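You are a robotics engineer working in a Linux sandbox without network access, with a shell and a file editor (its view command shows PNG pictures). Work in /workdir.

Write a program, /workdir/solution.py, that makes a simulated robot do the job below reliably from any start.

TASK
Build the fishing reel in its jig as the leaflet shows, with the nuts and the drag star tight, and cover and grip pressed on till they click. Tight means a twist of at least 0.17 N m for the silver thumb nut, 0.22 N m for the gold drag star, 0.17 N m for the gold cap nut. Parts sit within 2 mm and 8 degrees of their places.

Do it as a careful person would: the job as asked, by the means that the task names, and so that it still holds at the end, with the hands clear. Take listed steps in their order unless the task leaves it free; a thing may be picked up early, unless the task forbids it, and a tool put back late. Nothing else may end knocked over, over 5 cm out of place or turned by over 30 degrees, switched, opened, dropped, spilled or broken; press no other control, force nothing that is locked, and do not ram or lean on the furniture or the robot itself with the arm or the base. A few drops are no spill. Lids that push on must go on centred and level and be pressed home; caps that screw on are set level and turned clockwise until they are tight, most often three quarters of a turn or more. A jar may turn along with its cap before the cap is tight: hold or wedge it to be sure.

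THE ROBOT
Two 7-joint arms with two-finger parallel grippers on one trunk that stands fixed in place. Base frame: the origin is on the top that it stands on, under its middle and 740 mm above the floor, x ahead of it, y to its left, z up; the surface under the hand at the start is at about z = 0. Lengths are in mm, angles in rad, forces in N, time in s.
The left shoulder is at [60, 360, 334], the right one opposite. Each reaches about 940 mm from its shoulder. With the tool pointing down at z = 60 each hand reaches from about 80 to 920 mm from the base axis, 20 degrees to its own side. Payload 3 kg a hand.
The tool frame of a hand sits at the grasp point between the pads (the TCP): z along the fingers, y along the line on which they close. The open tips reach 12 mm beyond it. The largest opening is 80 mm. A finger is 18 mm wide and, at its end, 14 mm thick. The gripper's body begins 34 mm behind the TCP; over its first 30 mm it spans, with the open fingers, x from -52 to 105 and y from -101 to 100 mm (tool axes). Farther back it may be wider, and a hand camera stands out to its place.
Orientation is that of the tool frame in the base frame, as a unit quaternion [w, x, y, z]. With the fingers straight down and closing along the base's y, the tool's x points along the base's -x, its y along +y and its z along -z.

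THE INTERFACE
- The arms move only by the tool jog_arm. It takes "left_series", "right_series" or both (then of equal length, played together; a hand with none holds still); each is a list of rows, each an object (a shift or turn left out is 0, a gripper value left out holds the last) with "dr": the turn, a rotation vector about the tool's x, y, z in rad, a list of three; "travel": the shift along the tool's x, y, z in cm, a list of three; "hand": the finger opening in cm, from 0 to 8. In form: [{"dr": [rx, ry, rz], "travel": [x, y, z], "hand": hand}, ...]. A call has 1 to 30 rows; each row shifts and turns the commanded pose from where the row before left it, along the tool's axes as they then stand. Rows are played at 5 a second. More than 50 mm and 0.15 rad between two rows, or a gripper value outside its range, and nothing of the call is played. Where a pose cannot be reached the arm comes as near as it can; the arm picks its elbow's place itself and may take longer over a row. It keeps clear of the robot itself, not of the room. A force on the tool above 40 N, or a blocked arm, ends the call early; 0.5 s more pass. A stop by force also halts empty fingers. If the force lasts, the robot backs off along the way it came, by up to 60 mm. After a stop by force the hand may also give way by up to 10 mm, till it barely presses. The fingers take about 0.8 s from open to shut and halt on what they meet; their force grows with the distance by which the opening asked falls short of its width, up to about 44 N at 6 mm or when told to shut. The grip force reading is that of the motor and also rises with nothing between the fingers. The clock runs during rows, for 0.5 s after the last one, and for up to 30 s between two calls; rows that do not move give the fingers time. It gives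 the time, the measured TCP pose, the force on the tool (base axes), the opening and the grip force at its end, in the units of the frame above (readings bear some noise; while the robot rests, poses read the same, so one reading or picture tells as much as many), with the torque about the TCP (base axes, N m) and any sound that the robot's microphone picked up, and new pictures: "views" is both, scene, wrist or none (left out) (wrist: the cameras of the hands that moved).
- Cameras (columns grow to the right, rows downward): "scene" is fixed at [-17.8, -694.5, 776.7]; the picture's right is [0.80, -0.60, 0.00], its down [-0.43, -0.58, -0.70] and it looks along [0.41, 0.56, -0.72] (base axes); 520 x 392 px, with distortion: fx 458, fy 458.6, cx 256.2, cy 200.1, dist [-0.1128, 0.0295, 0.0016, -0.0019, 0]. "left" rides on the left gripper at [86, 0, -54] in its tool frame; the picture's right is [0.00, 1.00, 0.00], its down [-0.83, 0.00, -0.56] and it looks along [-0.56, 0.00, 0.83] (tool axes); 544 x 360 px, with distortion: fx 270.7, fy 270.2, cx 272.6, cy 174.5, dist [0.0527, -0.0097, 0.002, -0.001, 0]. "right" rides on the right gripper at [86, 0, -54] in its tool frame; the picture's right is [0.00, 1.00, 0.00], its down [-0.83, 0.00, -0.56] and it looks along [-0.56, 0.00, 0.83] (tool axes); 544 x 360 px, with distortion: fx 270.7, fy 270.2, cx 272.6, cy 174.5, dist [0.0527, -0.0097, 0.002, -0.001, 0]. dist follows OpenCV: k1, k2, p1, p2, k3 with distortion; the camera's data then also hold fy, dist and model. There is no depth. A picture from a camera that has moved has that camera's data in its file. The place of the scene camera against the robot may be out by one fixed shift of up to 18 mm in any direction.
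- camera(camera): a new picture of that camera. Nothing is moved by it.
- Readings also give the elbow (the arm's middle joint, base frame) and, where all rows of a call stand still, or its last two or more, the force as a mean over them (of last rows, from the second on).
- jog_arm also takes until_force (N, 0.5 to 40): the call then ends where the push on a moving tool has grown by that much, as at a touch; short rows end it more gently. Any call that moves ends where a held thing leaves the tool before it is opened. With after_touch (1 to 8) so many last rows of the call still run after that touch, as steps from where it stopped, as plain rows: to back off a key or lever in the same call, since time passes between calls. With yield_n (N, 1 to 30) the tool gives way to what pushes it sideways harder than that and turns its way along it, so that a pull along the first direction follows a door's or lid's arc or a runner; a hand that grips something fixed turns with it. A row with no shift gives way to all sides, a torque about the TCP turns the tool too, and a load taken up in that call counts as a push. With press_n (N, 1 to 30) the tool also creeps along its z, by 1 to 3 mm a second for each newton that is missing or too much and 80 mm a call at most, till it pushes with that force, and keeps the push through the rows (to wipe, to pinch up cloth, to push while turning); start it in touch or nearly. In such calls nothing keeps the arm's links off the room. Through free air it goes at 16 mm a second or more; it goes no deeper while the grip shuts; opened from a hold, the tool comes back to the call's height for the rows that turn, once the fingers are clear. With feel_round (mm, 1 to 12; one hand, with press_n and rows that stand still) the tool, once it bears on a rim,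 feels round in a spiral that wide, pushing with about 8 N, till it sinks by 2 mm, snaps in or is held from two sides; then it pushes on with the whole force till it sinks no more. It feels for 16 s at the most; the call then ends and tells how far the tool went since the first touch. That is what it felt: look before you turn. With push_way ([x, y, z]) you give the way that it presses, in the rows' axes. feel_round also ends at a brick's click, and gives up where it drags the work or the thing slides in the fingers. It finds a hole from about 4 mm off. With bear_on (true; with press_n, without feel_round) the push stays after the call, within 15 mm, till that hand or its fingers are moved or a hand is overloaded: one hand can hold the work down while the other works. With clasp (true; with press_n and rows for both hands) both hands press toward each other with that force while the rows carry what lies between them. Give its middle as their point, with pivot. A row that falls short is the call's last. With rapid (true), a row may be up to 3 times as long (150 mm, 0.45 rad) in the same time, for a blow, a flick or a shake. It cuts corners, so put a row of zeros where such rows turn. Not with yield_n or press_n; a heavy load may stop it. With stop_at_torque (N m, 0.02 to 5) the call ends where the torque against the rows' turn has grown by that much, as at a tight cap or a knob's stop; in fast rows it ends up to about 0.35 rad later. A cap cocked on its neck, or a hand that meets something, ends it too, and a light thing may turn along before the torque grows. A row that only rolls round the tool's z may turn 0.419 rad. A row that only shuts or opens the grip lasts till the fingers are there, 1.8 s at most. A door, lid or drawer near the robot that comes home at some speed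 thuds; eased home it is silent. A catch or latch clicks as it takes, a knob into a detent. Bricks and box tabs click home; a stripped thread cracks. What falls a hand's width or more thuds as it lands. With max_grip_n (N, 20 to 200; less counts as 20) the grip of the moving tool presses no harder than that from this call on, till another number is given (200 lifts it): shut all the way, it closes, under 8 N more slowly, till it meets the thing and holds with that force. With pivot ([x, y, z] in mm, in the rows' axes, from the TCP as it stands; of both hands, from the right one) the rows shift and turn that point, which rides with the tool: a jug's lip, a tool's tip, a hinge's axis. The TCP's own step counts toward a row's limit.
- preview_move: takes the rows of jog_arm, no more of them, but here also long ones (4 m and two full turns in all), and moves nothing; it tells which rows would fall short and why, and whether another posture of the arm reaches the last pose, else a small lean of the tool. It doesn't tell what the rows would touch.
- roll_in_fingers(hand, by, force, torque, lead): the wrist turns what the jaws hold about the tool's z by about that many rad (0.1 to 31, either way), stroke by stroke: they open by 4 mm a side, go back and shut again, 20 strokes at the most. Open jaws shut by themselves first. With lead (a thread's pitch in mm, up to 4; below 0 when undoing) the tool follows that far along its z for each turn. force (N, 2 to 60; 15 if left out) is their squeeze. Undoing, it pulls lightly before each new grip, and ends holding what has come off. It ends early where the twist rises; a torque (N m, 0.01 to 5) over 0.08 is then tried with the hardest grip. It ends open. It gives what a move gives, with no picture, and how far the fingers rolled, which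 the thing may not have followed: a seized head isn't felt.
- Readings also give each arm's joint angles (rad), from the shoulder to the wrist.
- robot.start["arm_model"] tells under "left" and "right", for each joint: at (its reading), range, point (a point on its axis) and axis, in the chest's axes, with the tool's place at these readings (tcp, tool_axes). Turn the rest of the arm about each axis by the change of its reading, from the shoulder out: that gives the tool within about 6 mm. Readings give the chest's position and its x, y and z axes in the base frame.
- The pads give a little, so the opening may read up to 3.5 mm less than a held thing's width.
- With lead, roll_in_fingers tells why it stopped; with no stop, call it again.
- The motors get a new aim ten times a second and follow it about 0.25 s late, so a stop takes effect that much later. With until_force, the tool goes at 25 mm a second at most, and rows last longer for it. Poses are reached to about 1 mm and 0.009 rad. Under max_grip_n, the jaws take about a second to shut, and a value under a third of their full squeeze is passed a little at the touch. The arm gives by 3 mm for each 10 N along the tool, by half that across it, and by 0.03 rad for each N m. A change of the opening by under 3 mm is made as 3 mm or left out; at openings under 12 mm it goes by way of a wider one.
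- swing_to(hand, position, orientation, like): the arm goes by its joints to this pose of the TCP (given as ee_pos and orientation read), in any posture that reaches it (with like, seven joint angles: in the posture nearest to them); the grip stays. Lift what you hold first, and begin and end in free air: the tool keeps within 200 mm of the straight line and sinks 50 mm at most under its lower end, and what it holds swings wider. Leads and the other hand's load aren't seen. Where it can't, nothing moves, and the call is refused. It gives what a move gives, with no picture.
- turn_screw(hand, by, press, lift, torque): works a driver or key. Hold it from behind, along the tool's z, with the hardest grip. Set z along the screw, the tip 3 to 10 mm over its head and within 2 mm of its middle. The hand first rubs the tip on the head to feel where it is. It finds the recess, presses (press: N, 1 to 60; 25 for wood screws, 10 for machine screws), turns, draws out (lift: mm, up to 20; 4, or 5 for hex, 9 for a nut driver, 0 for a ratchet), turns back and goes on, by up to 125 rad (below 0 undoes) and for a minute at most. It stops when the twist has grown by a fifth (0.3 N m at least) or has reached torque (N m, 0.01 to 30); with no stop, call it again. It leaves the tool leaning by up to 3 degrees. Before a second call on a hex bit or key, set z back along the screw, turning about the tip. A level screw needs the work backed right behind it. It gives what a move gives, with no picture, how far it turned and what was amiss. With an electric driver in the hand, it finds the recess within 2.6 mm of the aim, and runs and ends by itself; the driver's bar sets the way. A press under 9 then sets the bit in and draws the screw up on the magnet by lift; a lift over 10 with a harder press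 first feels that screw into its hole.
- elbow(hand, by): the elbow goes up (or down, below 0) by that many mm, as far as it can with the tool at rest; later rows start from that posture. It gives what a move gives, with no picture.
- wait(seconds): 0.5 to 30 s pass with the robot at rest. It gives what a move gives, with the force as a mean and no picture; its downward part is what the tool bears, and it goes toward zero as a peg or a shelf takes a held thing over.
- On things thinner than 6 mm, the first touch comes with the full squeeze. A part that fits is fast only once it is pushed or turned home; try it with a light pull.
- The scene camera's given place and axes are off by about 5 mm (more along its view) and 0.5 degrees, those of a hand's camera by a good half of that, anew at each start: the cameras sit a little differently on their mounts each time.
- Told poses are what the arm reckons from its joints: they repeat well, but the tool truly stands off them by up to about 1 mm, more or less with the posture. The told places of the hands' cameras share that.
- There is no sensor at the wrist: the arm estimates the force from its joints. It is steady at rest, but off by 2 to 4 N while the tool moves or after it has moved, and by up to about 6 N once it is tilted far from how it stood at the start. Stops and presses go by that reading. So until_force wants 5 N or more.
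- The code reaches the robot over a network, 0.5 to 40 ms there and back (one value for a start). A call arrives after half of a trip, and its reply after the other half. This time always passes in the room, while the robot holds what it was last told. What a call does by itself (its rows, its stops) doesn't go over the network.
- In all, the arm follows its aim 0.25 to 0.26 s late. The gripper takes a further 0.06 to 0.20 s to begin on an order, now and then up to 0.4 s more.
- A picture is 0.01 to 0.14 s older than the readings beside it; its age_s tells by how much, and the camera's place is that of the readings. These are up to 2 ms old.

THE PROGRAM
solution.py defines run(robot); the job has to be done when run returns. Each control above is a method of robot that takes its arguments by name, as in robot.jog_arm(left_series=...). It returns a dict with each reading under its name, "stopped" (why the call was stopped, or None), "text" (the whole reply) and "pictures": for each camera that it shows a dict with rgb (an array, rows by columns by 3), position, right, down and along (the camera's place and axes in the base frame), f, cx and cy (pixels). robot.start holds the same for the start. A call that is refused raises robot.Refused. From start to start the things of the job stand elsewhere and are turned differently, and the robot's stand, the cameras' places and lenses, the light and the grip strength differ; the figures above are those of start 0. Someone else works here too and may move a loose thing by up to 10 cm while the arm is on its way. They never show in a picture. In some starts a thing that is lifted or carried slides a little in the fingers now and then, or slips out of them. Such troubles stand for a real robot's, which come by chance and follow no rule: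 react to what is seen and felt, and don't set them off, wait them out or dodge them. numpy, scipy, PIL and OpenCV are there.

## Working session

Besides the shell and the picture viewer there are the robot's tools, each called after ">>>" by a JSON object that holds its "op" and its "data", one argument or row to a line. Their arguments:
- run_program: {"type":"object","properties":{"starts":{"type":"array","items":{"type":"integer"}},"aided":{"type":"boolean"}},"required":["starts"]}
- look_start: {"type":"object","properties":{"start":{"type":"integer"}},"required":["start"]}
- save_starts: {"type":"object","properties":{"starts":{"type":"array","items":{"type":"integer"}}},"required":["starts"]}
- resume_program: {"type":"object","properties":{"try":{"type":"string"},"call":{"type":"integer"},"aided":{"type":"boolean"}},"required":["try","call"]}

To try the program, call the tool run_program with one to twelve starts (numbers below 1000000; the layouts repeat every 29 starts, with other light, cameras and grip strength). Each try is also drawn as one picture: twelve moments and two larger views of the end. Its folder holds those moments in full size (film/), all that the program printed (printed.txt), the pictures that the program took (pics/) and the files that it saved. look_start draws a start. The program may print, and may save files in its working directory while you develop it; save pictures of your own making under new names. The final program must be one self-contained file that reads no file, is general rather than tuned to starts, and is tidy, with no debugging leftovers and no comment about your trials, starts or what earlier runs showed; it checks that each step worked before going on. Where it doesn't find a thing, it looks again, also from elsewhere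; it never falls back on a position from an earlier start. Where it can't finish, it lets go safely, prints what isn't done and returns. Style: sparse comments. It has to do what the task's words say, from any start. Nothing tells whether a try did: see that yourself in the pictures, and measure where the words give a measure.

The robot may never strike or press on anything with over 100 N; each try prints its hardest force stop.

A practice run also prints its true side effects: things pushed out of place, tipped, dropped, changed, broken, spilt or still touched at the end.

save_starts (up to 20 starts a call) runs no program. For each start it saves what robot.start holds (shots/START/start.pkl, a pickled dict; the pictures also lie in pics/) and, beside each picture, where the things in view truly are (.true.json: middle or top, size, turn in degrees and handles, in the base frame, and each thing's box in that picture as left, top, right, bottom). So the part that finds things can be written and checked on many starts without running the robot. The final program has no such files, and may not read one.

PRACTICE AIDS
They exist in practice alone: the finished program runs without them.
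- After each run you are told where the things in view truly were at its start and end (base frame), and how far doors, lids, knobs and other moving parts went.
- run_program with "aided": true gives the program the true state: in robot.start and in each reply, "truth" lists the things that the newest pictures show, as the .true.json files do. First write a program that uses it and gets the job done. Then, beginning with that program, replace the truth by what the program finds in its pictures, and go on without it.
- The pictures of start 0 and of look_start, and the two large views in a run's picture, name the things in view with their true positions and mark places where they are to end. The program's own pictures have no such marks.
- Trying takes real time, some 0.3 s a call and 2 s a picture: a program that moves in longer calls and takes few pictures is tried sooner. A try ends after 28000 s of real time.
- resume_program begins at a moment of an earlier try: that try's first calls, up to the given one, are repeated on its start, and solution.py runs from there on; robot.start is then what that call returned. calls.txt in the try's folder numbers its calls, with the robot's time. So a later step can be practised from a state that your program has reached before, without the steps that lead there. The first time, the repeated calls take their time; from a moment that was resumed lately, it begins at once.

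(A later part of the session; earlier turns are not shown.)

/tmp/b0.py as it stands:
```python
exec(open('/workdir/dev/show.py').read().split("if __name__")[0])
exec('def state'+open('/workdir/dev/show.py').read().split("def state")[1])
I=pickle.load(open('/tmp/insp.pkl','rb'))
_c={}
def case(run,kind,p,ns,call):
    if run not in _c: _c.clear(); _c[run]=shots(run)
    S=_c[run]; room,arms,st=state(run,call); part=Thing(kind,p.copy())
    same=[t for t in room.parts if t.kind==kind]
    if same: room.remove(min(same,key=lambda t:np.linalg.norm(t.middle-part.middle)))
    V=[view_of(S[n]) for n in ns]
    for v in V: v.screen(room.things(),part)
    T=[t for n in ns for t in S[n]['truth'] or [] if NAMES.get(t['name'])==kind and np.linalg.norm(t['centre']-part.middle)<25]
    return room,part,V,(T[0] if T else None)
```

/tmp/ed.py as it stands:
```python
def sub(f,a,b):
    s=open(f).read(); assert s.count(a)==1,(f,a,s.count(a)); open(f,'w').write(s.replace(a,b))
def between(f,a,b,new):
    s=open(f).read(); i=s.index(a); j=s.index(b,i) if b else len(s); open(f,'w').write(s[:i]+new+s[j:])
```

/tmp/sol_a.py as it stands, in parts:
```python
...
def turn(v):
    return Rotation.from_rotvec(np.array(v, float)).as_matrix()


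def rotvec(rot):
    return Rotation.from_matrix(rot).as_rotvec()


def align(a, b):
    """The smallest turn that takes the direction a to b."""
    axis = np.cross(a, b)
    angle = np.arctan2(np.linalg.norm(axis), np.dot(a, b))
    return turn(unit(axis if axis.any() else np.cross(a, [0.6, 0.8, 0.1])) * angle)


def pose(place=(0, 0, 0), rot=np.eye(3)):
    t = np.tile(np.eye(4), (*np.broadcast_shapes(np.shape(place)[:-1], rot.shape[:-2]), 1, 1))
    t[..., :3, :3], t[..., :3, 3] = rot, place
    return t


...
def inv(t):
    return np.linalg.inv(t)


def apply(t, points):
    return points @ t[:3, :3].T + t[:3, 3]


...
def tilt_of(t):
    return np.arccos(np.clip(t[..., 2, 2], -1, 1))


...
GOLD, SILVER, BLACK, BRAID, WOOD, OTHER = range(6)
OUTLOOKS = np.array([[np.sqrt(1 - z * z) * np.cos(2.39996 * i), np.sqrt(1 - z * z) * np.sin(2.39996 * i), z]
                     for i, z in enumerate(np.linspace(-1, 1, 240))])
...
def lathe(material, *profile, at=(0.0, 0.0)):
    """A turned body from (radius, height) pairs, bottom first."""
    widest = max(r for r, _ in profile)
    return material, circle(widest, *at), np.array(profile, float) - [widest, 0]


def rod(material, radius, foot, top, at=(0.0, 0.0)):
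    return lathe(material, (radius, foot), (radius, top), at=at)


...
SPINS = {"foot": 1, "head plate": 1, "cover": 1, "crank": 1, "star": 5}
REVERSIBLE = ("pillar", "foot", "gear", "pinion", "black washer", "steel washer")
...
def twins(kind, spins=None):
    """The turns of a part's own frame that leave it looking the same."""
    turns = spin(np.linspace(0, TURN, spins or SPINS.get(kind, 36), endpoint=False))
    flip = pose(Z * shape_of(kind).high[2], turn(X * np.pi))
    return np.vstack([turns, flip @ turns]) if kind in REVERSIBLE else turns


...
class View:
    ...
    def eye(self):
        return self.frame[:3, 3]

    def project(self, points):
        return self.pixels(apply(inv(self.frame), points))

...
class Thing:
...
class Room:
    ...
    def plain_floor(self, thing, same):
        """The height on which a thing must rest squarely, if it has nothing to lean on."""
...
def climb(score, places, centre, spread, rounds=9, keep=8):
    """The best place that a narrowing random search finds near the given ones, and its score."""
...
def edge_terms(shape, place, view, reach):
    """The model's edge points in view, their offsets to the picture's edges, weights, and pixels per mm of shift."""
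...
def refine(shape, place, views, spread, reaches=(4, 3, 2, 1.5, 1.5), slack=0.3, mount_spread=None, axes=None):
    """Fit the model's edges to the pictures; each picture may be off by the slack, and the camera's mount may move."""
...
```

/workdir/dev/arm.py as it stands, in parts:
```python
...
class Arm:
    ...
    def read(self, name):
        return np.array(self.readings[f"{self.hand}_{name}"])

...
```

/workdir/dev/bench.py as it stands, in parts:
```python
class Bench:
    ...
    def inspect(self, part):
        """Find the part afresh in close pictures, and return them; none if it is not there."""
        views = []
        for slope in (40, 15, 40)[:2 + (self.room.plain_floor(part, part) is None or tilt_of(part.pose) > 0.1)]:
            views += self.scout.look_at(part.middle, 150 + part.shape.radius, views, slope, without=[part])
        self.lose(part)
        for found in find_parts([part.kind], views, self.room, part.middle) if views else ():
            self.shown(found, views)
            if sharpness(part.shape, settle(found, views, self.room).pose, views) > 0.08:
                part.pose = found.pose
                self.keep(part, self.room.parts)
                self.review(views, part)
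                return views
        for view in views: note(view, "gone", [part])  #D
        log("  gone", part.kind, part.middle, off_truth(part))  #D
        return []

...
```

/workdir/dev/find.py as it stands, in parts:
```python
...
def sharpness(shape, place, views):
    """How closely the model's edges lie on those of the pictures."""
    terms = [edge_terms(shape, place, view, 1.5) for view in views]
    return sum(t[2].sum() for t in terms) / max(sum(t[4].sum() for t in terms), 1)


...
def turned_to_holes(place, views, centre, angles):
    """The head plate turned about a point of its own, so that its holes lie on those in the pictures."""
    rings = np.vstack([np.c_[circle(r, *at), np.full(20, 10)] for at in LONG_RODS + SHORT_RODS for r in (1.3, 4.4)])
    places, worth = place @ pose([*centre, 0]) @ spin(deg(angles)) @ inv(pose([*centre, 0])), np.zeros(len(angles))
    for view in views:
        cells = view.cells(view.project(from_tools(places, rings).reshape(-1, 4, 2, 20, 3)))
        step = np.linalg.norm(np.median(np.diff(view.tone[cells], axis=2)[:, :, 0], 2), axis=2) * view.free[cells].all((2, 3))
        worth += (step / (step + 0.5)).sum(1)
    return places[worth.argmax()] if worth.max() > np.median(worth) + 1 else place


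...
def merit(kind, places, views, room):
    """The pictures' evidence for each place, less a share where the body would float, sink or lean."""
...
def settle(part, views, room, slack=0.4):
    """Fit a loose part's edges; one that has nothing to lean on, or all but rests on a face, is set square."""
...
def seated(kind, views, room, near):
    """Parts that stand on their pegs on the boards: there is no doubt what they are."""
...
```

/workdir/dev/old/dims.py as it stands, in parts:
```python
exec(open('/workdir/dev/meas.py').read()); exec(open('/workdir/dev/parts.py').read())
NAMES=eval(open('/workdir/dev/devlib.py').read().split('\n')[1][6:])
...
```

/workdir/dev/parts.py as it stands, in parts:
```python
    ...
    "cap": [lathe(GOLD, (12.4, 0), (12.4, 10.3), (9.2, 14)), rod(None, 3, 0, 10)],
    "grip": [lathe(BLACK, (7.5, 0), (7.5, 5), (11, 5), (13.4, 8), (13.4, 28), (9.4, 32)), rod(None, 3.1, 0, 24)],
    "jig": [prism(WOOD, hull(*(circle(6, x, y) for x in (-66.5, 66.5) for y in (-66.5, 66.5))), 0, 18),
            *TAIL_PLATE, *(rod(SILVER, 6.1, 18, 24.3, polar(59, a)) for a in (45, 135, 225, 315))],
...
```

```bash
cd /workdir; python3 - <<'E'
exec(open('/tmp/ed.py').read())
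sub('dev/parts.py','''    "grip": [lathe(BLACK, (7.5, 0), (7.5, 5), (11, 5), (13.4, 8), (13.4, 28), (9.4, 32)), rod(None, 3.1, 0, 24)],
''','''    "grip": [lathe(BLACK, (7.5, 0), (7.5, 5), (11, 5), (13.4, 8), (13.4, 19.6), (12, 19.6), (12, 21.5), (13.4, 21.5),
                   (13.4, 28), (9.4, 32)), rod(None, 3.1, 0, 24)],
''')
E
cat > /tmp/b3.py <<'E'
exec(open('/tmp/b0.py').read())
def rivals(part, views, room):
    shape, centre = part.shape, pose(part.shape.middle)
    turns = np.pi * np.array([0 * X, X, Y, Z] if part.kind in SPINS else [0 * X, X, X / 2, -X / 2, Y / 2, -Y / 2])
    out=[]
    for place in part.pose @ centre @ pose(rot=turn(turns)) @ inv(centre):
        place = climb(lambda p: merit(part.kind, p, views, room), place[None], shape.middle, np.repeat([2, 0.2], 3), 7)[0]
        out.append(settle(Thing(part.kind, place), views, room))
    return out
k=int(sys.argv[1])
sel=[i for i in I if i[1] in ('grip','cover','crank') or (tilt_of(i[2])>.5 and i[1]!='foot')]
runs=sorted({i[0] for i in sel})
for i in sel:
    if runs.index(i[0])%2!=k: continue
    room,part,V,t=case(*i); settle(part,V,room); t0=time.time(); R=rivals(part,V,room)
    ang=lambda r: np.degrees(np.linalg.norm(rotvec(r.pose[:3,:3]@part.pose[:3,:3].T)) if part.kind in SPINS else np.arccos(np.clip(r.pose[:3,2]@part.pose[:3,2],-1,1)))
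    same=max([part]+[r for r in R if ang(r)<20],key=lambda r:r.score); oth=max([r for r in R if ang(r)>=20]or[part],key=lambda r:r.score)
    D=lambda r:f"t{np.degrees(tilt_of(r.pose)):.0f} m{merit(r.kind,r.pose[None],V,room)[0]:.0f} s{sharpness(r.shape,r.pose,V):.2f}"
    print(i[0],i[3][0],i[1],'| truth',t and t['tilt'],'|',D(same),'|',D(oth),f"a{ang(oth):.0f} ratio {oth.score/same.score:.2f}",f'{time.time()-t0:.1f}s',flush=True)
E
(OMP_NUM_THREADS=1 python3 /tmp/b3.py 0 > /tmp/b3_0.txt 2>&1 & OMP_NUM_THREADS=1 python3 /tmp/b3.py 1 > /tmp/b3_1.txt 2>&1; wait); cat /tmp/b3_?.txt | wc -l;  cat /tmp/b3_?.txt | grep -v washer | awk '$(NF-1)>0.72' | sort -k3,3 -s
```

```text
144
028_start29 288 cap | truth None | t160 m453 s0.35 | t27 m451 s0.39 a172 ratio 1.05 1.0s
028_start29 295 cap | truth None | t90 m311 s0.33 | t90 m384 s0.36 a175 ratio 1.31 0.8s
034_start46 252 cap | truth None | t161 m487 s0.38 | t25 m463 s0.40 a173 ratio 0.97 0.9s
034_start46 259 cap | truth None | t95 m344 s0.35 | t90 m404 s0.42 a175 ratio 1.30 0.7s
034_start46 273 cap | truth None | t90 m416 s0.34 | t98 m390 s0.23 a171 ratio 0.78 0.7s
032_start35 206 cover | truth 15 | t14 m1361 s0.35 | t166 m1270 s0.21 a179 ratio 0.73 0.6s
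034_start46 203 cover | truth 90 | t91 m1318 s0.32 | t90 m1356 s0.39 a180 ratio 1.14 0.7s
034_start46 213 cover | truth 180 | t180 m1517 s0.39 | t0 m1259 s0.41 a180 ratio 0.86 0.8s
028_start37 248 crank | truth 0 | t0 m1147 s0.35 | t0 m1402 s0.42 a180 ratio 1.36 0.5s
028_start37 257 crank | truth 0 | t0 m1429 s0.43 | t0 m1272 s0.33 a180 ratio 0.77 0.4s
032_start32 217 crank | truth 0 | t0 m1371 s0.33 | t0 m1205 s0.26 a180 ratio 0.78 0.4s
032_start39 207 crank | truth 0 | t0 m1470 s0.45 | t0 m1306 s0.36 a180 ratio 0.78 0.4s
034_start42 243 crank | truth 0 | t5 m1541 s0.41 | t7 m1350 s0.37 a180 ratio 0.83 0.3s
034_start42 249 crank | truth 0 | t0 m1264 s0.47 | t0 m1509 s0.62 a180 ratio 1.43 0.4s
034_start42 258 crank | truth 0 | t0 m1382 s0.49 | t0 m1323 s0.39 a180 ratio 0.84 0.4s
034_start47 244 crank | truth 14 | t11 m1055 s0.36 | t12 m1230 s0.40 a180 ratio 1.23 0.6s
034_start47 254 crank | truth 0 | t0 m1563 s0.41 | t0 m1357 s0.32 a180 ratio 0.76 0.4s
034_start47 262 crank | truth 0 | t0 m1388 s0.33 | t0 m1232 s0.29 a180 ratio 0.83 0.4s
028_start38 209 crank | truth 90 | t90 m697 s0.37 | t90 m660 s0.40 a180 ratio 0.98 0.7s
028_start38 212 crank | truth 90 | t90 m759 s0.38 | t90 m703 s0.39 a180 ratio 0.94 0.6s
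028_start38 215 crank | truth 90 | t90 m853 s0.41 | t90 m679 s0.36 a180 ratio 0.74 0.7s
028_start38 222 crank | truth 0 | t0 m1436 s0.42 | t0 m1266 s0.32 a180 ratio 0.77 0.6s
032_start30 215 crank | truth 28 | t29 m1221 s0.50 | t31 m1046 s0.42 a180 ratio 0.77 0.5s
032_start30 222 crank | truth 0 | t0 m1409 s0.27 | t0 m1259 s0.21 a180 ratio 0.81 0.4s
032_start36 216 crank | truth 14 | t13 m1411 s0.53 | t13 m1170 s0.42 a180 ratio 0.73 0.6s
034_start46 242 crank | truth 0 | t0 m1206 s0.46 | t0 m1163 s0.36 a180 ratio 0.84 0.4s
034_start72 216 crank | truth 0 | t0 m1515 s0.47 | t0 m1287 s0.38 a180 ratio 0.75 0.4s
028_start43 168 gear | truth 0 | t180 m510 s0.27 | t0 m496 s0.29 a180 ratio 1.00 0.9s
028_start43 171 gear | truth 0 | t180 m542 s0.28 | t0 m554 s0.26 a180 ratio 0.97 0.7s
028_start38 139 gear | truth 0 | t180 m717 s0.32 | t0 m735 s0.32 a180 ratio 1.02 0.9s
032_start35 248 grip | truth 0 | t0 m539 s0.26 | t180 m517 s0.18 a180 ratio 0.81 0.6s
034_start42 284 grip | truth None | t99 m393 s0.19 | t92 m587 s0.35 a169 ratio 1.97 0.9s
034_start42 291 grip | truth None | t87 m466 s0.26 | t93 m642 s0.36 a179 ratio 1.64 0.8s
034_start42 301 grip | truth None | t6 m427 s0.24 | t180 m493 s0.23 a171 ratio 1.12 1.0s
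034_start42 320 grip | truth None | t94 m570 s0.30 | t100 m470 s0.23 a167 ratio 0.73 0.9s
034_start42 327 grip | truth None | t53 m408 s0.20 | t55 m482 s0.21 a107 ratio 1.21 0.8s
034_start42 357 grip | truth None | t78 m390 s0.18 | t91 m538 s0.31 a175 ratio 1.75 0.9s
034_start47 282 grip | truth None | t180 m444 s0.25 | t0 m351 s0.23 a180 ratio 0.75 0.6s
034_start41 229 grip | truth None | t58 m416 s0.17 | t55 m586 s0.32 a113 ratio 1.88 0.8s
028_start34 150 nut | truth 54 | t123 m220 s0.25 | t55 m298 s0.39 a178 ratio 1.72 0.8s
032_start32 135 pinion | truth 0 | t180 m125 s0.26 | t0 m124 s0.26 a180 ratio 1.00 0.7s
```

```bash
cd /workdir; python3 dev/show.py 034_start46 252 253 254 259 260 261 crop; cp /tmp/m.png /tmp/m1.png;  python3 dev/show.py 034_start41 229 230 231 crop; awk '/STEP 17/,/STEP 18/' runs/034_start46/log.txt | grep -v stroke | cut -c1-170;  awk '/STEP 18/,/STEP 19/' runs/034_start41/log.txt | grep -v press | cut -c1-170
```

```text
[1339] == STEP 17 cap t 2132.70 real 4163.99 cpu 520.69 MB 442
[1353] plan cap (177.96 -232.44 9.67) 160.83 - False 7.94 left drop 0.00 hold (-6.00 0.00 -1.00) lean -60.00 cpu 13.75
[1363]   there? 0.80 0.77 1.00 False 0
[1363]   pick shift (0.21 0.11 0.34) tilt 160.42 - q (0.80 2.00) (0.37 0.31 0.38 0.34 0.28)
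[1366]   gap 23.80 24.80 18.80 (0.03 -0.13 0.08) (-2.40 0.00 -1.40)
[1367]    held (-0.04 0.09 -0.02) px 0.28 (0.57 0.43 0.50 0.36) true -
[1373]    held (-0.61 -0.01 0.08) px 0.84 (0.56 0.47 0.40 0.53) true -
[1375]   set down (386.50 141.26 22.40) 1.28
[1385] plan cap (388.56 131.42 22.57) 97.13 - False 7.31 right drop 3.00 hold (9.00 0.00 6.50) lean 75.00 cpu 19.58
[1395]   there? 0.65 0.71 1.00 False 0
[1395]   pick shift (0.13 0.36 -0.67) tilt 95.25 - q (0.70 2.00) (0.27 0.25 0.23 0.19 0.25)
[1398]   gap 24.20 24.80 17.60 (0.27 0.28 -0.38) (-0.10 0.00 1.20)
[1399]    held (-0.15 0.08 0.02) px 0.35 (0.42 0.28 0.30 0.22) true -
[1404]    held (0.72 -0.03 -0.31) px 0.91 (0.48 0.28 0.28 0.27) true -
[1406]   set down (375.00 -182.75 15.23) -0.08
[1416] plan cap (374.19 -184.77 16.99) 180.00 - False 8.24 right drop 0.00 hold (-6.00 0.00 -2.50) lean -60.00 cpu 12.79
[1425]   there? 0.82 0.76 1.00 False 0
[1425]   pick shift (-0.09 -0.40 0.10) tilt 180.00 - q (0.81 2.00) (0.33 0.30 0.28 0.36 0.45)
[1428]   gap 24.20 24.80 18.00 (-0.46 -0.52 0.18) (-0.30 1.90 2.20)
[1429]    held (0.46 -0.18 -0.25) px 0.91 (0.74 0.64 0.44 0.43) true -
[1434]    held (-0.25 0.05 -0.18) px 0.85 (0.64 0.57 0.59 0.54) true -
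[1436]   set down (375.00 -172.80 22.40) -0.18
[1447] plan cap (374.42 -179.40 22.27) 90.00 - False 4.28 right drop 3.00 hold (-6.00 0.00 9.50) lean -45.00 cpu 13.01
[1454]   there? 0.76 0.69 1.00 False 0
[1454]   pick shift (0.10 -0.05 0.23) tilt 89.87 - q (0.71 2.00) (0.35 0.33 0.28 0.34 0.28)
[1457]   gap 24.20 24.80 18.80 (0.31 -0.03 0.31) (-1.50 -0.40 1.30)
[1458]    held (-0.10 -0.06 -0.17) px 0.63 (0.62 0.48 0.38 0.38) true -
[1461]    held (-0.13 -0.08 -0.23) px 0.87 (0.72 0.41 0.38 0.39) true -
[1463]   set down (376.48 -182.37 15.24) -0.39
[1471] plan cap (375.51 -181.10 17.05) 0.00 - True 1.65 right drop 0.00 hold (0.00 0.00 15.50) lean 0.00 cpu 0.96
[1478]   there? 0.80 0.80 1.00 False 0
[1478]   pick shift (-0.29 0.11 0.11) tilt 0.00 - q (0.78 2.00) (0.36 0.31 0.32 0.37 0.39)
[1481]   gap 24.20 24.80 18.10 (-0.12 0.02 -0.04) (-0.20 0.50 2.10)
[1482]    held (0.01 -0.05 -0.46) px 1.17 (0.92 0.61 0.47 0.57) true -
[1490]    held (-0.14 0.06 0.10) px 0.63 (0.83 0.25 0.26 0.20) true -
[1490]   host frame (0.30 -0.15 -0.27) (-0.00 0.05 0.65) (0.26 0.18 0.26 0.14 0.14) yaw -2.72 <-0.8 0.1 0.9 y-93.0 t0>
[1492]    held (0.00 0.29 0.14) px 1.07 (0.79 0.28 0.28 0.21) true -
[1493]    lower 6.36 (0.60 0.00 1.60) True 
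[1494]   inserted (-0.06 0.15 6.36) drop 0.00 inside 7.20
[1494]   screw (-136.00 80.00) 6.40 (0.98 -0.13 0.10 2.67 0.02 0.60 0.23)
[1571]   host frame (-0.07 -0.05 -0.17) (-0.00 -0.03 -0.95) (0.30 0.30 0.23 0.17 0.18) yaw -3.67 <-0.7 0.2 1.1 y-93.0 t0>
[1571]   check (0.21 3.94 6.25 7.73) (0.74 0.33 0.22 0.20) 0 (-0.29 -0.21 0.21) true -
[1572] == STEP 18 grip t 2559.30 real 4910.56 cpu 617.59 MB 442
[1229] == STEP 18 grip t 2046.20 real 3902.21 cpu 444.56 MB 468
[1237] plan grip (533.04 -287.99 14.34) 60.66 - True 0.50 right drop 0.00 hold (0.00 0.00 23.50) lean -8.00 cpu 5.42
[1247]   there? 0.52 0.47 1.00 False 0
[1247]   pick shift (0.20 -0.74 0.80) tilt 58.28 - q (0.57 2.00) (0.13 0.19 0.15 0.21 0.20)
[1250]   gap 26.90 26.80 16.50 (-0.02 0.20 -0.38) (-2.80 -0.10 3.20)
[1251]    held (-2.99 0.03 -0.09) px 5.46 (0.24 0.41 0.37 0.31) true -
[1251]    SLID
[1258]    held (0.23 0.06 -0.73) px 1.56 (0.62 0.40 0.42 0.41) true -
[1258]   host crank (-0.79 0.42 0.63) (-0.00 -0.01 -1.87) (0.30 0.13 0.04 0.02 0.01) yaw -5.52 <0.4 0.1 -0.0 y-96.0 t0>
[1260]    held (-0.33 -0.08 -0.37) px 1.58 (0.51 0.40 0.38 0.39) true -
[1261]    lower 16.91 (0.90 1.60 2.50) True 
[1262]   inserted (0.03 0.25 16.91) drop 0.00 inside 20.00
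[1293]   host crank (-0.14 -0.07 -0.34) (0.01 -0.01 0.01) (0.46 0.33 0.17 0.07 0.21) yaw -5.51 <0.5 0.2 0.3 y-95.0 t0>
[1293]   check (-0.15 3.15 4.42 6.09 7.44) (0.02 -0.01 -0.00 -0.03 -0.03) 0 (0.12 0.00 -0.15) true -
[1297]   host crank (0.94 0.44 0.24) (-0.00 0.01 -0.23) (0.52 0.45 0.49 0.07 0.08) yaw -5.74 <-0.4 -0.1 0.1 y-95.0 t0>
[1297]   check (-0.46 3.24 4.45 5.96 8.97) (-0.04 -0.10 -0.09 -0.11 -0.13) 0 (0.48 0.53 -0.46) true -
[1303]   found grip (349.88 -20.89 14.10) 97.28 350.88 -
[1320] plan grip (349.81 -20.29 14.49) 96.84 - False 5.40 right drop 0.00 hold (-9.00 0.00 16.00) lean -90.00 cpu 59.29
[1328]   there? 0.56 0.54 1.00 False 0
[1328]   pick shift (-0.18 -0.09 0.30) tilt 98.40 - q (0.59 2.00) (0.31 0.29 0.27 0.28 0.32)
[1331]   gap 27.20 26.80 17.40 (0.70 0.05 0.60) (0.20 2.20 2.00)
[1332]    held (0.59 0.09 -0.83) px 1.04 (0.42 0.32 0.20 0.16) true -
[1337]    held (0.17 -0.01 0.07) px 0.49 (0.68 0.32 0.27 0.18) true -
[1339]   set down (406.14 2.06 13.40) 1.50
[1348] plan grip (418.67 13.10 13.88) 91.82 - True 3.59 left drop 0.00 hold (-6.00 0.00 20.50) lean -60.00 cpu 4.91
[1359]   there? 0.65 0.57 1.00 False 0
[1359]   pick shift (-0.09 0.06 0.09) tilt 92.40 - q (0.60 2.00) (0.33 0.34 0.35 0.25 0.28)
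[1362]   gap 26.90 26.80 18.20 (0.15 -0.07 -0.04) (1.10 -0.50 1.50)
[1363]    held (-0.10 -0.08 -0.21) px 0.71 (0.64 0.50 0.30 0.28) true -
[1369]    held (-0.29 0.28 0.17) px 0.85 (0.38 0.23 0.25 0.21) true -
[1369]   host crank (-0.34 -1.22 -0.31) (-0.00 -0.02 -1.38) (0.19 0.21 0.06 0.09 0.03) yaw -7.11 <0.0 1.6 0.4 y-95.0 t0>
[1371]    held (-0.59 0.13 0.31) px 0.50 (0.38 0.25 0.21 0.13) true -
[1372]    lower 19.61 (2.20 -2.20 0.00) True 
[1373]   inserted (0.26 0.34 19.41) drop 0.00 inside 20.00
[1396]   host crank (-0.67 0.44 -0.58) (-0.00 0.01 1.67) (0.49 0.17 0.50 0.11 0.13) yaw -5.44 <0.6 0.5 0.9 y-95.0 t0>
[1396]   check (0.07 4.55 6.04 7.56) (0.79 0.30 0.27 0.25) 0 (0.70 -0.11 0.07) true -
[1397] == STEP 19 grip t 2326.20 real 4337.61 cpu 548.88 MB 468
```

View /tmp/m1.png

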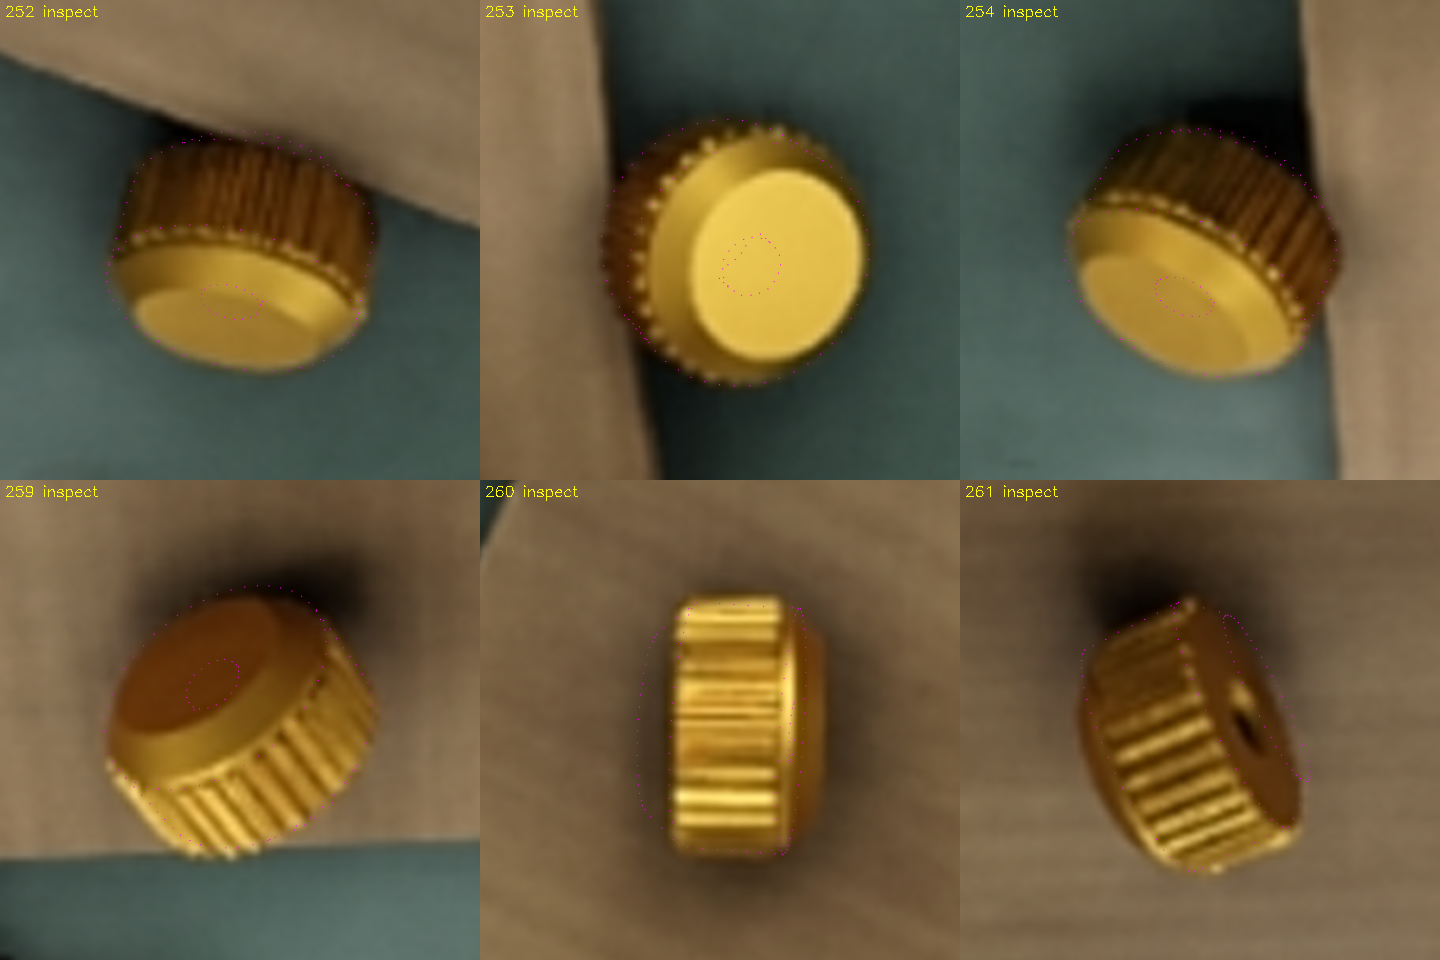

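```bash
cd /workdir; python3 - <<'E'
exec(open('/tmp/ed.py').read())
between('dev/find.py','def settle(','def seated(','''def laid(part, downs):
    """The part turned about its middle onto the nearest of these faces, and that face."""
    down = max(downs, key=lambda d: -part.pose[2, :3] @ d)
    return Thing(part.kind, pose(part.middle, align(part.pose[:3, :3] @ down, -Z)) @ pose(-part.middle) @ part.pose), down


def settle(part, views, room, slack=0.4):
    """Fit a loose part's edges; one that has nothing to lean on, or all but rests on a face, is set square."""
    shape = part.shape
    part.pose = refine(shape, part.pose, views, (2, 2, 2, 0.15, 0.15, 0.15), slack=slack)
    square, down = laid(part, np.vstack([shape.rests, -Z]))
    floor = room.plain_floor(square, part)
    lean = np.arccos(np.clip(-part.pose[2, :3] @ down, -1, 1))
    if not 0.01 < abs(down[2]) < 0.999 and lean < (0.05 if floor is None else 0.3):
        if floor is not None:
            square.pose[2, 3] += floor - apply(square.pose, shape.corners)[:, 2].min()
        part.pose = refine(shape, square.pose, views, (1, 1, 1 if floor is None else 0.2, 0, 0, 0.1), (3, 2, 1.5, 1.5), slack)
    if part.kind == "head plate":
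        part.pose = turned_to_holes(part.pose, views, (0, 0), np.arange(-180, 180))
    part.score = merit(part.kind, part.pose[None], views, room)[0] * (0.3 + sharpness(shape, part.pose, views))
    return part


''')
E
cat > /tmp/b3.py <<'E'
exec(open('/tmp/b0.py').read())
def rivals(part, views, room):
    shape, centre = part.shape, pose(part.shape.middle)
    flips = centre @ pose(rot=turn(np.pi * np.array([0 * X, X, Y, Z][:4 if part.kind in SPINS else 2]))) @ inv(centre)
    sides = [d for d in shape.rests if abs(d[2]) < 0.5]
    stances = [part] + [laid(part, downs)[0] for downs in ([Z, -Z], sides) if len(downs) and part.kind not in SPINS]
    out=[]
    for place in np.vstack([s.pose @ flips for s in stances]):
        place = climb(lambda p: merit(part.kind, p, views, room), place[None], shape.middle, np.repeat([2, 0.2], 3), 7)[0]
        out.append(settle(Thing(part.kind, place), views, room))
    return out
def own(a,b,views):
    S=np.zeros((2,2))
    for v in views:
        T=[edge_terms(t.shape,t.pose,v,1.5) for t in (a,b)]
        if not all(len(t[0]) for t in T): continue
        px=[v.project(t[0]) for t in T]
        for k in (0,1):
            far=cKDTree(px[1-k]).query(px[k])[0]>2.5
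            S[k]+=T[k][2][far].sum(),T[k][4][far].sum()
    return S[:,0]/np.maximum(S[:,1],1)
k=int(sys.argv[1])
sel=[i for i in I if i[1] not in REVERSIBLE+('spool','head plate')]
runs=sorted({i[0] for i in sel})
for i in sel:
    if runs.index(i[0])%2!=k: continue
    room,part,V,t=case(*i); settle(part,V,room); t0=time.time(); R=rivals(part,V,room)
    ang=lambda r: np.degrees(np.linalg.norm(rotvec(r.pose[:3,:3]@part.pose[:3,:3].T)) if part.kind in SPINS else np.arccos(np.clip(r.pose[:3,2]@part.pose[:3,2],-1,1)))
    same=max([part]+[r for r in R if ang(r)<20],key=lambda r:r.score); oth=max([r for r in R if ang(r)>=20]or[part],key=lambda r:r.score)
    D=lambda r:f"t{np.degrees(tilt_of(r.pose)):.0f} m{merit(r.kind,r.pose[None],V,room)[0]:.0f} s{sharpness(r.shape,r.pose,V):.2f}"
    o=own(same,oth,V)
    print(i[0],i[3][0],i[1],'| truth',t and t['tilt'],'|',D(same),'|',D(oth),f"a{ang(oth):.0f} own {o[0]:.2f} {o[1]:.2f} ratio {oth.score/same.score:.2f}",f'{time.time()-t0:.1f}s',flush=True)
E
(OMP_NUM_THREADS=1 python3 /tmp/b3.py 0 > /tmp/b3_0.txt 2>&1 & OMP_NUM_THREADS=1 python3 /tmp/b3.py 1 > /tmp/b3_1.txt 2>&1; wait); cat /tmp/b3_?.txt | wc -l;  cat /tmp/b3_?.txt | awk '$(NF-1)>0.88 || $(NF-3)>0.85*$(NF-4)' | sort -k3,3 -s
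```

```text
295
034_start47 36 bush | truth 0 | t0 m451 s0.29 | t26 m381 s0.33 a26 own 0.31 0.09 ratio 0.90 0.5s
028_start29 288 cap | truth None | t160 m453 s0.36 | t27 m448 s0.41 a172 own 0.08 0.54 ratio 1.07 0.8s
028_start29 295 cap | truth None | t90 m312 s0.32 | t90 m373 s0.39 a177 own 0.18 0.46 ratio 1.33 0.8s
034_start46 252 cap | truth None | t161 m487 s0.38 | t25 m464 s0.41 a173 own 0.03 0.36 ratio 0.99 0.8s
034_start46 259 cap | truth None | t90 m329 s0.29 | t90 m400 s0.43 a179 own 0.07 0.30 ratio 1.50 0.8s
034_start72 232 cap | truth 39 | t15 m442 s0.27 | t39 m450 s0.47 a24 own 0.09 0.57 ratio 1.37 0.7s
034_start46 203 cover | truth 90 | t90 m1297 s0.28 | t90 m1334 s0.35 a180 own 0.07 0.24 ratio 1.15 0.9s
028_start37 248 crank | truth 0 | t0 m1144 s0.35 | t0 m1406 s0.42 a180 own 0.03 0.49 ratio 1.37 0.5s
034_start47 244 crank | truth 14 | t11 m1055 s0.36 | t12 m1231 s0.41 a180 own 0.06 0.25 ratio 1.24 0.5s
028_start38 209 crank | truth 90 | t90 m697 s0.37 | t90 m659 s0.40 a180 own 0.12 0.08 ratio 0.98 0.9s
028_start38 212 crank | truth 90 | t90 m759 s0.38 | t90 m703 s0.39 a180 own 0.12 0.08 ratio 0.94 0.7s
034_start42 249 crank | truth 0 | t0 m1261 s0.47 | t0 m1509 s0.62 a180 own 0.04 0.64 ratio 1.43 0.5s
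034_start41 229 grip | truth None | t58 m411 s0.15 | t135 m477 s0.19 a77 own 0.10 0.16 ratio 1.24 1.0s
034_start42 284 grip | truth None | t90 m405 s0.17 | t90 m575 s0.30 a179 own 0.09 0.25 ratio 1.83 1.2s
034_start42 291 grip | truth None | t90 m428 s0.20 | t90 m591 s0.27 a180 own 0.11 0.28 ratio 1.60 1.1s
034_start42 301 grip | truth None | t5 m438 s0.23 | t180 m520 s0.23 a171 own 0.13 0.25 ratio 1.19 1.0s
034_start42 327 grip | truth None | t54 m393 s0.19 | t90 m557 s0.26 a38 own 0.11 0.21 ratio 1.61 1.0s
034_start42 357 grip | truth None | t90 m371 s0.15 | t90 m542 s0.26 a178 own 0.10 0.21 ratio 1.81 1.0s
028_start43 99 nut | truth 22 | t19 m437 s0.46 | t161 m374 s0.29 a179 own 0.00 0.03 ratio 0.67 0.7s
032_start33 121 nut | truth 0 | t3 m393 s0.30 | t176 m331 s0.23 a179 own 0.00 0.02 ratio 0.73 0.8s
028_start34 150 nut | truth 54 | t123 m236 s0.26 | t54 m293 s0.39 a177 own 0.04 0.41 ratio 1.53 0.7s
034_start42 124 nut | truth 22 | t19 m363 s0.43 | t161 m302 s0.30 a180 own 0.03 0.05 ratio 0.68 0.7s
026_start2 243 star | truth 0 | t0 m1187 s0.32 | t0 m1141 s0.31 a144 own 0.00 0.00 ratio 0.96 1.2s
028_start29 251 star | truth 0 | t0 m1081 s0.34 | t3 m1077 s0.37 a145 own 0.00 0.00 ratio 1.03 0.8s
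028_start29 258 star | truth 0 | t0 m1181 s0.39 | t0 m1172 s0.38 a144 own 0.00 0.00 ratio 0.97 0.5s
028_start37 232 star | truth None | t0 m1085 s0.33 | t0 m1087 s0.32 a144 own 0.00 0.00 ratio 0.99 0.5s
032_start30 195 star | truth None | t0 m1241 s0.35 | t0 m1316 s0.31 a145 own 0.00 0.00 ratio 1.00 0.7s
032_start30 199 star | truth None | t0 m1199 s0.23 | t0 m1211 s0.21 a144 own 0.00 0.00 ratio 0.99 0.5s
032_start30 205 star | truth None | t0 m1102 s0.23 | t0 m1079 s0.22 a143 own 0.00 0.00 ratio 0.97 0.5s
032_start33 228 star | truth None | t0 m1134 s0.29 | t0 m1126 s0.28 a144 own 0.00 0.00 ratio 0.98 0.5s
032_start36 206 star | truth None | t0 m1119 s0.37 | t0 m1109 s0.37 a144 own 0.00 0.00 ratio 0.99 0.5s
034_start41 199 star | truth None | t0 m1163 s0.35 | t0 m1180 s0.34 a143 own 0.00 0.00 ratio 0.99 0.5s
034_start47 227 star | truth None | t13 m1222 s0.33 | t15 m1213 s0.32 a145 own 0.00 0.00 ratio 0.98 0.6s
034_start47 234 star | truth None | t0 m1125 s0.38 | t0 m1096 s0.37 a144 own 0.00 0.00 ratio 0.97 0.5s
025_start2 243 star | truth 0 | t0 m1193 s0.34 | t0 m1222 s0.33 a144 own 0.00 0.00 ratio 1.02 1.1s
027_start9 207 star | truth 0 | t0 m1077 s0.34 | t0 m1098 s0.33 a144 own 0.00 0.00 ratio 1.00 0.5s
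028_start38 199 star | truth 0 | t0 m1115 s0.38 | t0 m1110 s0.38 a144 own 0.00 0.00 ratio 1.00 0.5s
032_start32 206 star | truth 0 | t0 m1177 s0.32 | t0 m1159 s0.31 a144 own 0.00 0.00 ratio 0.98 0.9s
032_start35 217 star | truth 0 | t0 m1126 s0.32 | t0 m1116 s0.31 a143 own 0.00 0.00 ratio 0.98 0.5s
032_start39 197 star | truth None | t0 m1173 s0.39 | t0 m1153 s0.39 a144 own 0.00 0.00 ratio 0.99 0.6s
034_start42 233 star | truth None | t0 m971 s0.34 | t0 m996 s0.32 a144 own 0.00 0.00 ratio 0.99 0.6s
034_start46 232 star | truth None | t0 m1186 s0.38 | t0 m1132 s0.38 a144 own 0.00 0.00 ratio 0.96 0.5s
034_start72 206 star | truth 0 | t0 m1201 s0.36 | t0 m1230 s0.36 a144 own 0.00 0.00 ratio 1.03 0.5s
```

View /tmp/m.png

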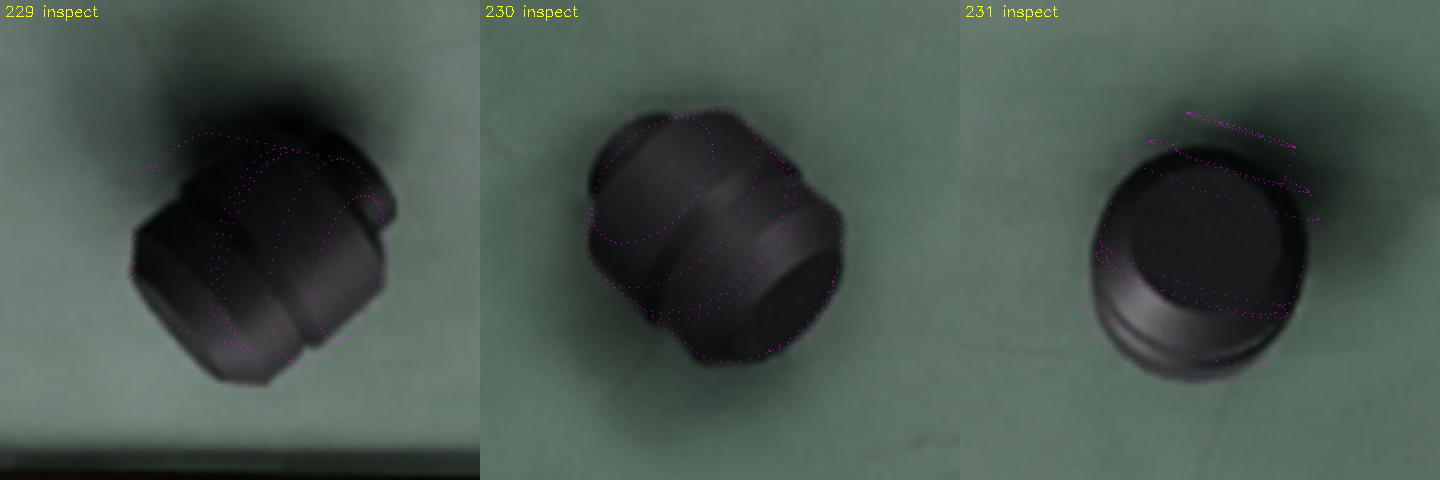

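```bash
cd /workdir; python3 - <<'E'
exec(open('/tmp/ed.py').read())
sub('dev/find.py','def seated(','''def likelier(one, other, views):
    """Of two fits, the better one, going mostly by the edges that they do not share."""
    sums = np.zeros((2, 2))
    for view in views:
        terms = [edge_terms(part.shape, part.pose, view, 1.5) for part in (one, other)]
        for row, (points, _, weights, _, spans), (rival, *_) in zip(sums, terms, terms[::-1]):
            own = cKDTree(view.project(rival)).query(view.project(points))[0] > 2.5
            row += weights[own].sum(), spans[own].sum()
    marks = [one.score, other.score] * (0.25 + sums[:, 0] / (sums[:, 1] + 10))
    return (one, other)[marks.argmax()]


def right_way_round(part, views, room):
    """The part as it was found, or else turned in much the same space, if the pictures bear that out better."""
    if part.kind in (*REVERSIBLE, "spool", "head plate"):
        return part
    centre, spread = part.shape.middle, np.repeat([2, 0.25], 3)
    turns = turn(np.pi * np.eye(3)) if part.kind in SPINS else np.array([align(Z, way) for way in OUTLOOKS[::14]])
    places = [climb(lambda p: merit(part.kind, p, views, room), place[None], centre, spread, 8)[0]
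              for place in part.pose @ pose(centre, turns) @ pose(-centre)]
    rivals = sorted([part] + [settle(Thing(part.kind, place), views, room) for place in places], key=lambda t: -t.score)
    return reduce(lambda a, b: likelier(a, b, views), [t for t in rivals[1:] if t.score > 0.7 * rivals[0].score], rivals[0])


def seated(''')
sub('dev/bench.py','''            if sharpness(part.shape, settle(found, views, self.room).pose, views) > 0.08:
''','''            found = right_way_round(settle(found, views, self.room), views, self.room)
            if sharpness(part.shape, found.pose, views) > 0.08:
''')
E
cat > /tmp/b4.py <<'E'
exec(open('/tmp/b0.py').read())
k=int(sys.argv[1])
sel=[i for i in I if i[1] not in REVERSIBLE+('spool','head plate')]
runs=sorted({i[0] for i in sel})
for i in sel:
    if runs.index(i[0])%2!=k: continue
    room,part,V,t=case(*i); settle(part,V,room); t0=time.time(); r=right_way_round(part,V,room)
    ang=np.degrees(min(np.linalg.norm(rotvec((r.pose@w)[:3,:3]@part.pose[:3,:3].T)) for w in twins(part.kind)) if part.kind in SPINS else np.arccos(np.clip(r.pose[:3,2]@part.pose[:3,2],-1,1)))
    D=lambda r:f"t{np.degrees(tilt_of(r.pose)):.0f} m{merit(r.kind,r.pose[None],V,room)[0]:.0f} s{sharpness(r.shape,r.pose,V):.2f}"
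    bad=t and abs(t['tilt']-np.degrees(tilt_of(r.pose)))>5
    print('CH' if ang>8 else '--','BAD' if bad else '',i[0],i[3][0],i[1],'| truth',t and t['tilt'],'|',D(part),'|',D(r),f"a{ang:.0f}",f'{time.time()-t0:.1f}s',flush=True)
E
(OMP_NUM_THREADS=1 python3 /tmp/b4.py 0 > /tmp/b3_0.txt 2>&1 & OMP_NUM_THREADS=1 python3 /tmp/b4.py 1 > /tmp/b3_1.txt 2>&1; wait); cat /tmp/b3_?.txt | wc -l;  cat /tmp/b3_?.txt | grep -E "CH|BAD|Error"
```

```text
295
CH  028_start29 288 cap | truth None | t160 m453 s0.35 | t26 m457 s0.40 a173 2.3s
CH  028_start29 295 cap | truth None | t90 m311 s0.33 | t90 m386 s0.40 a177 2.3s
CH  028_start37 248 crank | truth 0 | t0 m1147 s0.35 | t0 m1416 s0.42 a180 0.4s
CH  034_start41 229 grip | truth None | t60 m400 s0.16 | t55 m586 s0.32 a114 2.8s
CH BAD 034_start44 42 bush | truth 0 | t0 m464 s0.41 | t17 m439 s0.39 a17 1.8s
CH  034_start47 244 crank | truth 14 | t11 m1055 s0.36 | t12 m1223 s0.41 a180 0.5s
CH  028_start34 150 nut | truth 54 | t123 m220 s0.25 | t55 m299 s0.40 a178 2.2s
-- BAD 034_start42 243 crank | truth 0 | t6 m1519 s0.41 | t6 m1519 s0.41 a0 0.3s
CH  034_start42 249 crank | truth 0 | t0 m1261 s0.47 | t0 m1509 s0.62 a180 0.3s
CH  034_start42 284 grip | truth None | t90 m404 s0.16 | t90 m575 s0.30 a179 3.2s
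CH  034_start42 291 grip | truth None | t90 m428 s0.20 | t90 m599 s0.27 a180 3.2s
CH  034_start42 301 grip | truth None | t9 m421 s0.25 | t180 m522 s0.23 a171 2.7s
CH  034_start42 327 grip | truth None | t52 m390 s0.19 | t90 m561 s0.26 a38 3.0s
CH  034_start42 357 grip | truth None | t90 m359 s0.17 | t90 m553 s0.26 a178 2.5s
CH  034_start46 203 cover | truth 90 | t90 m1297 s0.28 | t90 m1334 s0.35 a180 0.6s
CH  034_start46 252 cap | truth None | t161 m487 s0.38 | t27 m460 s0.41 a172 2.5s
CH  034_start46 259 cap | truth None | t90 m329 s0.29 | t90 m401 s0.43 a179 2.5s
CH  034_start72 232 cap | truth 39 | t17 m431 s0.28 | t39 m456 s0.46 a24 2.1s
```

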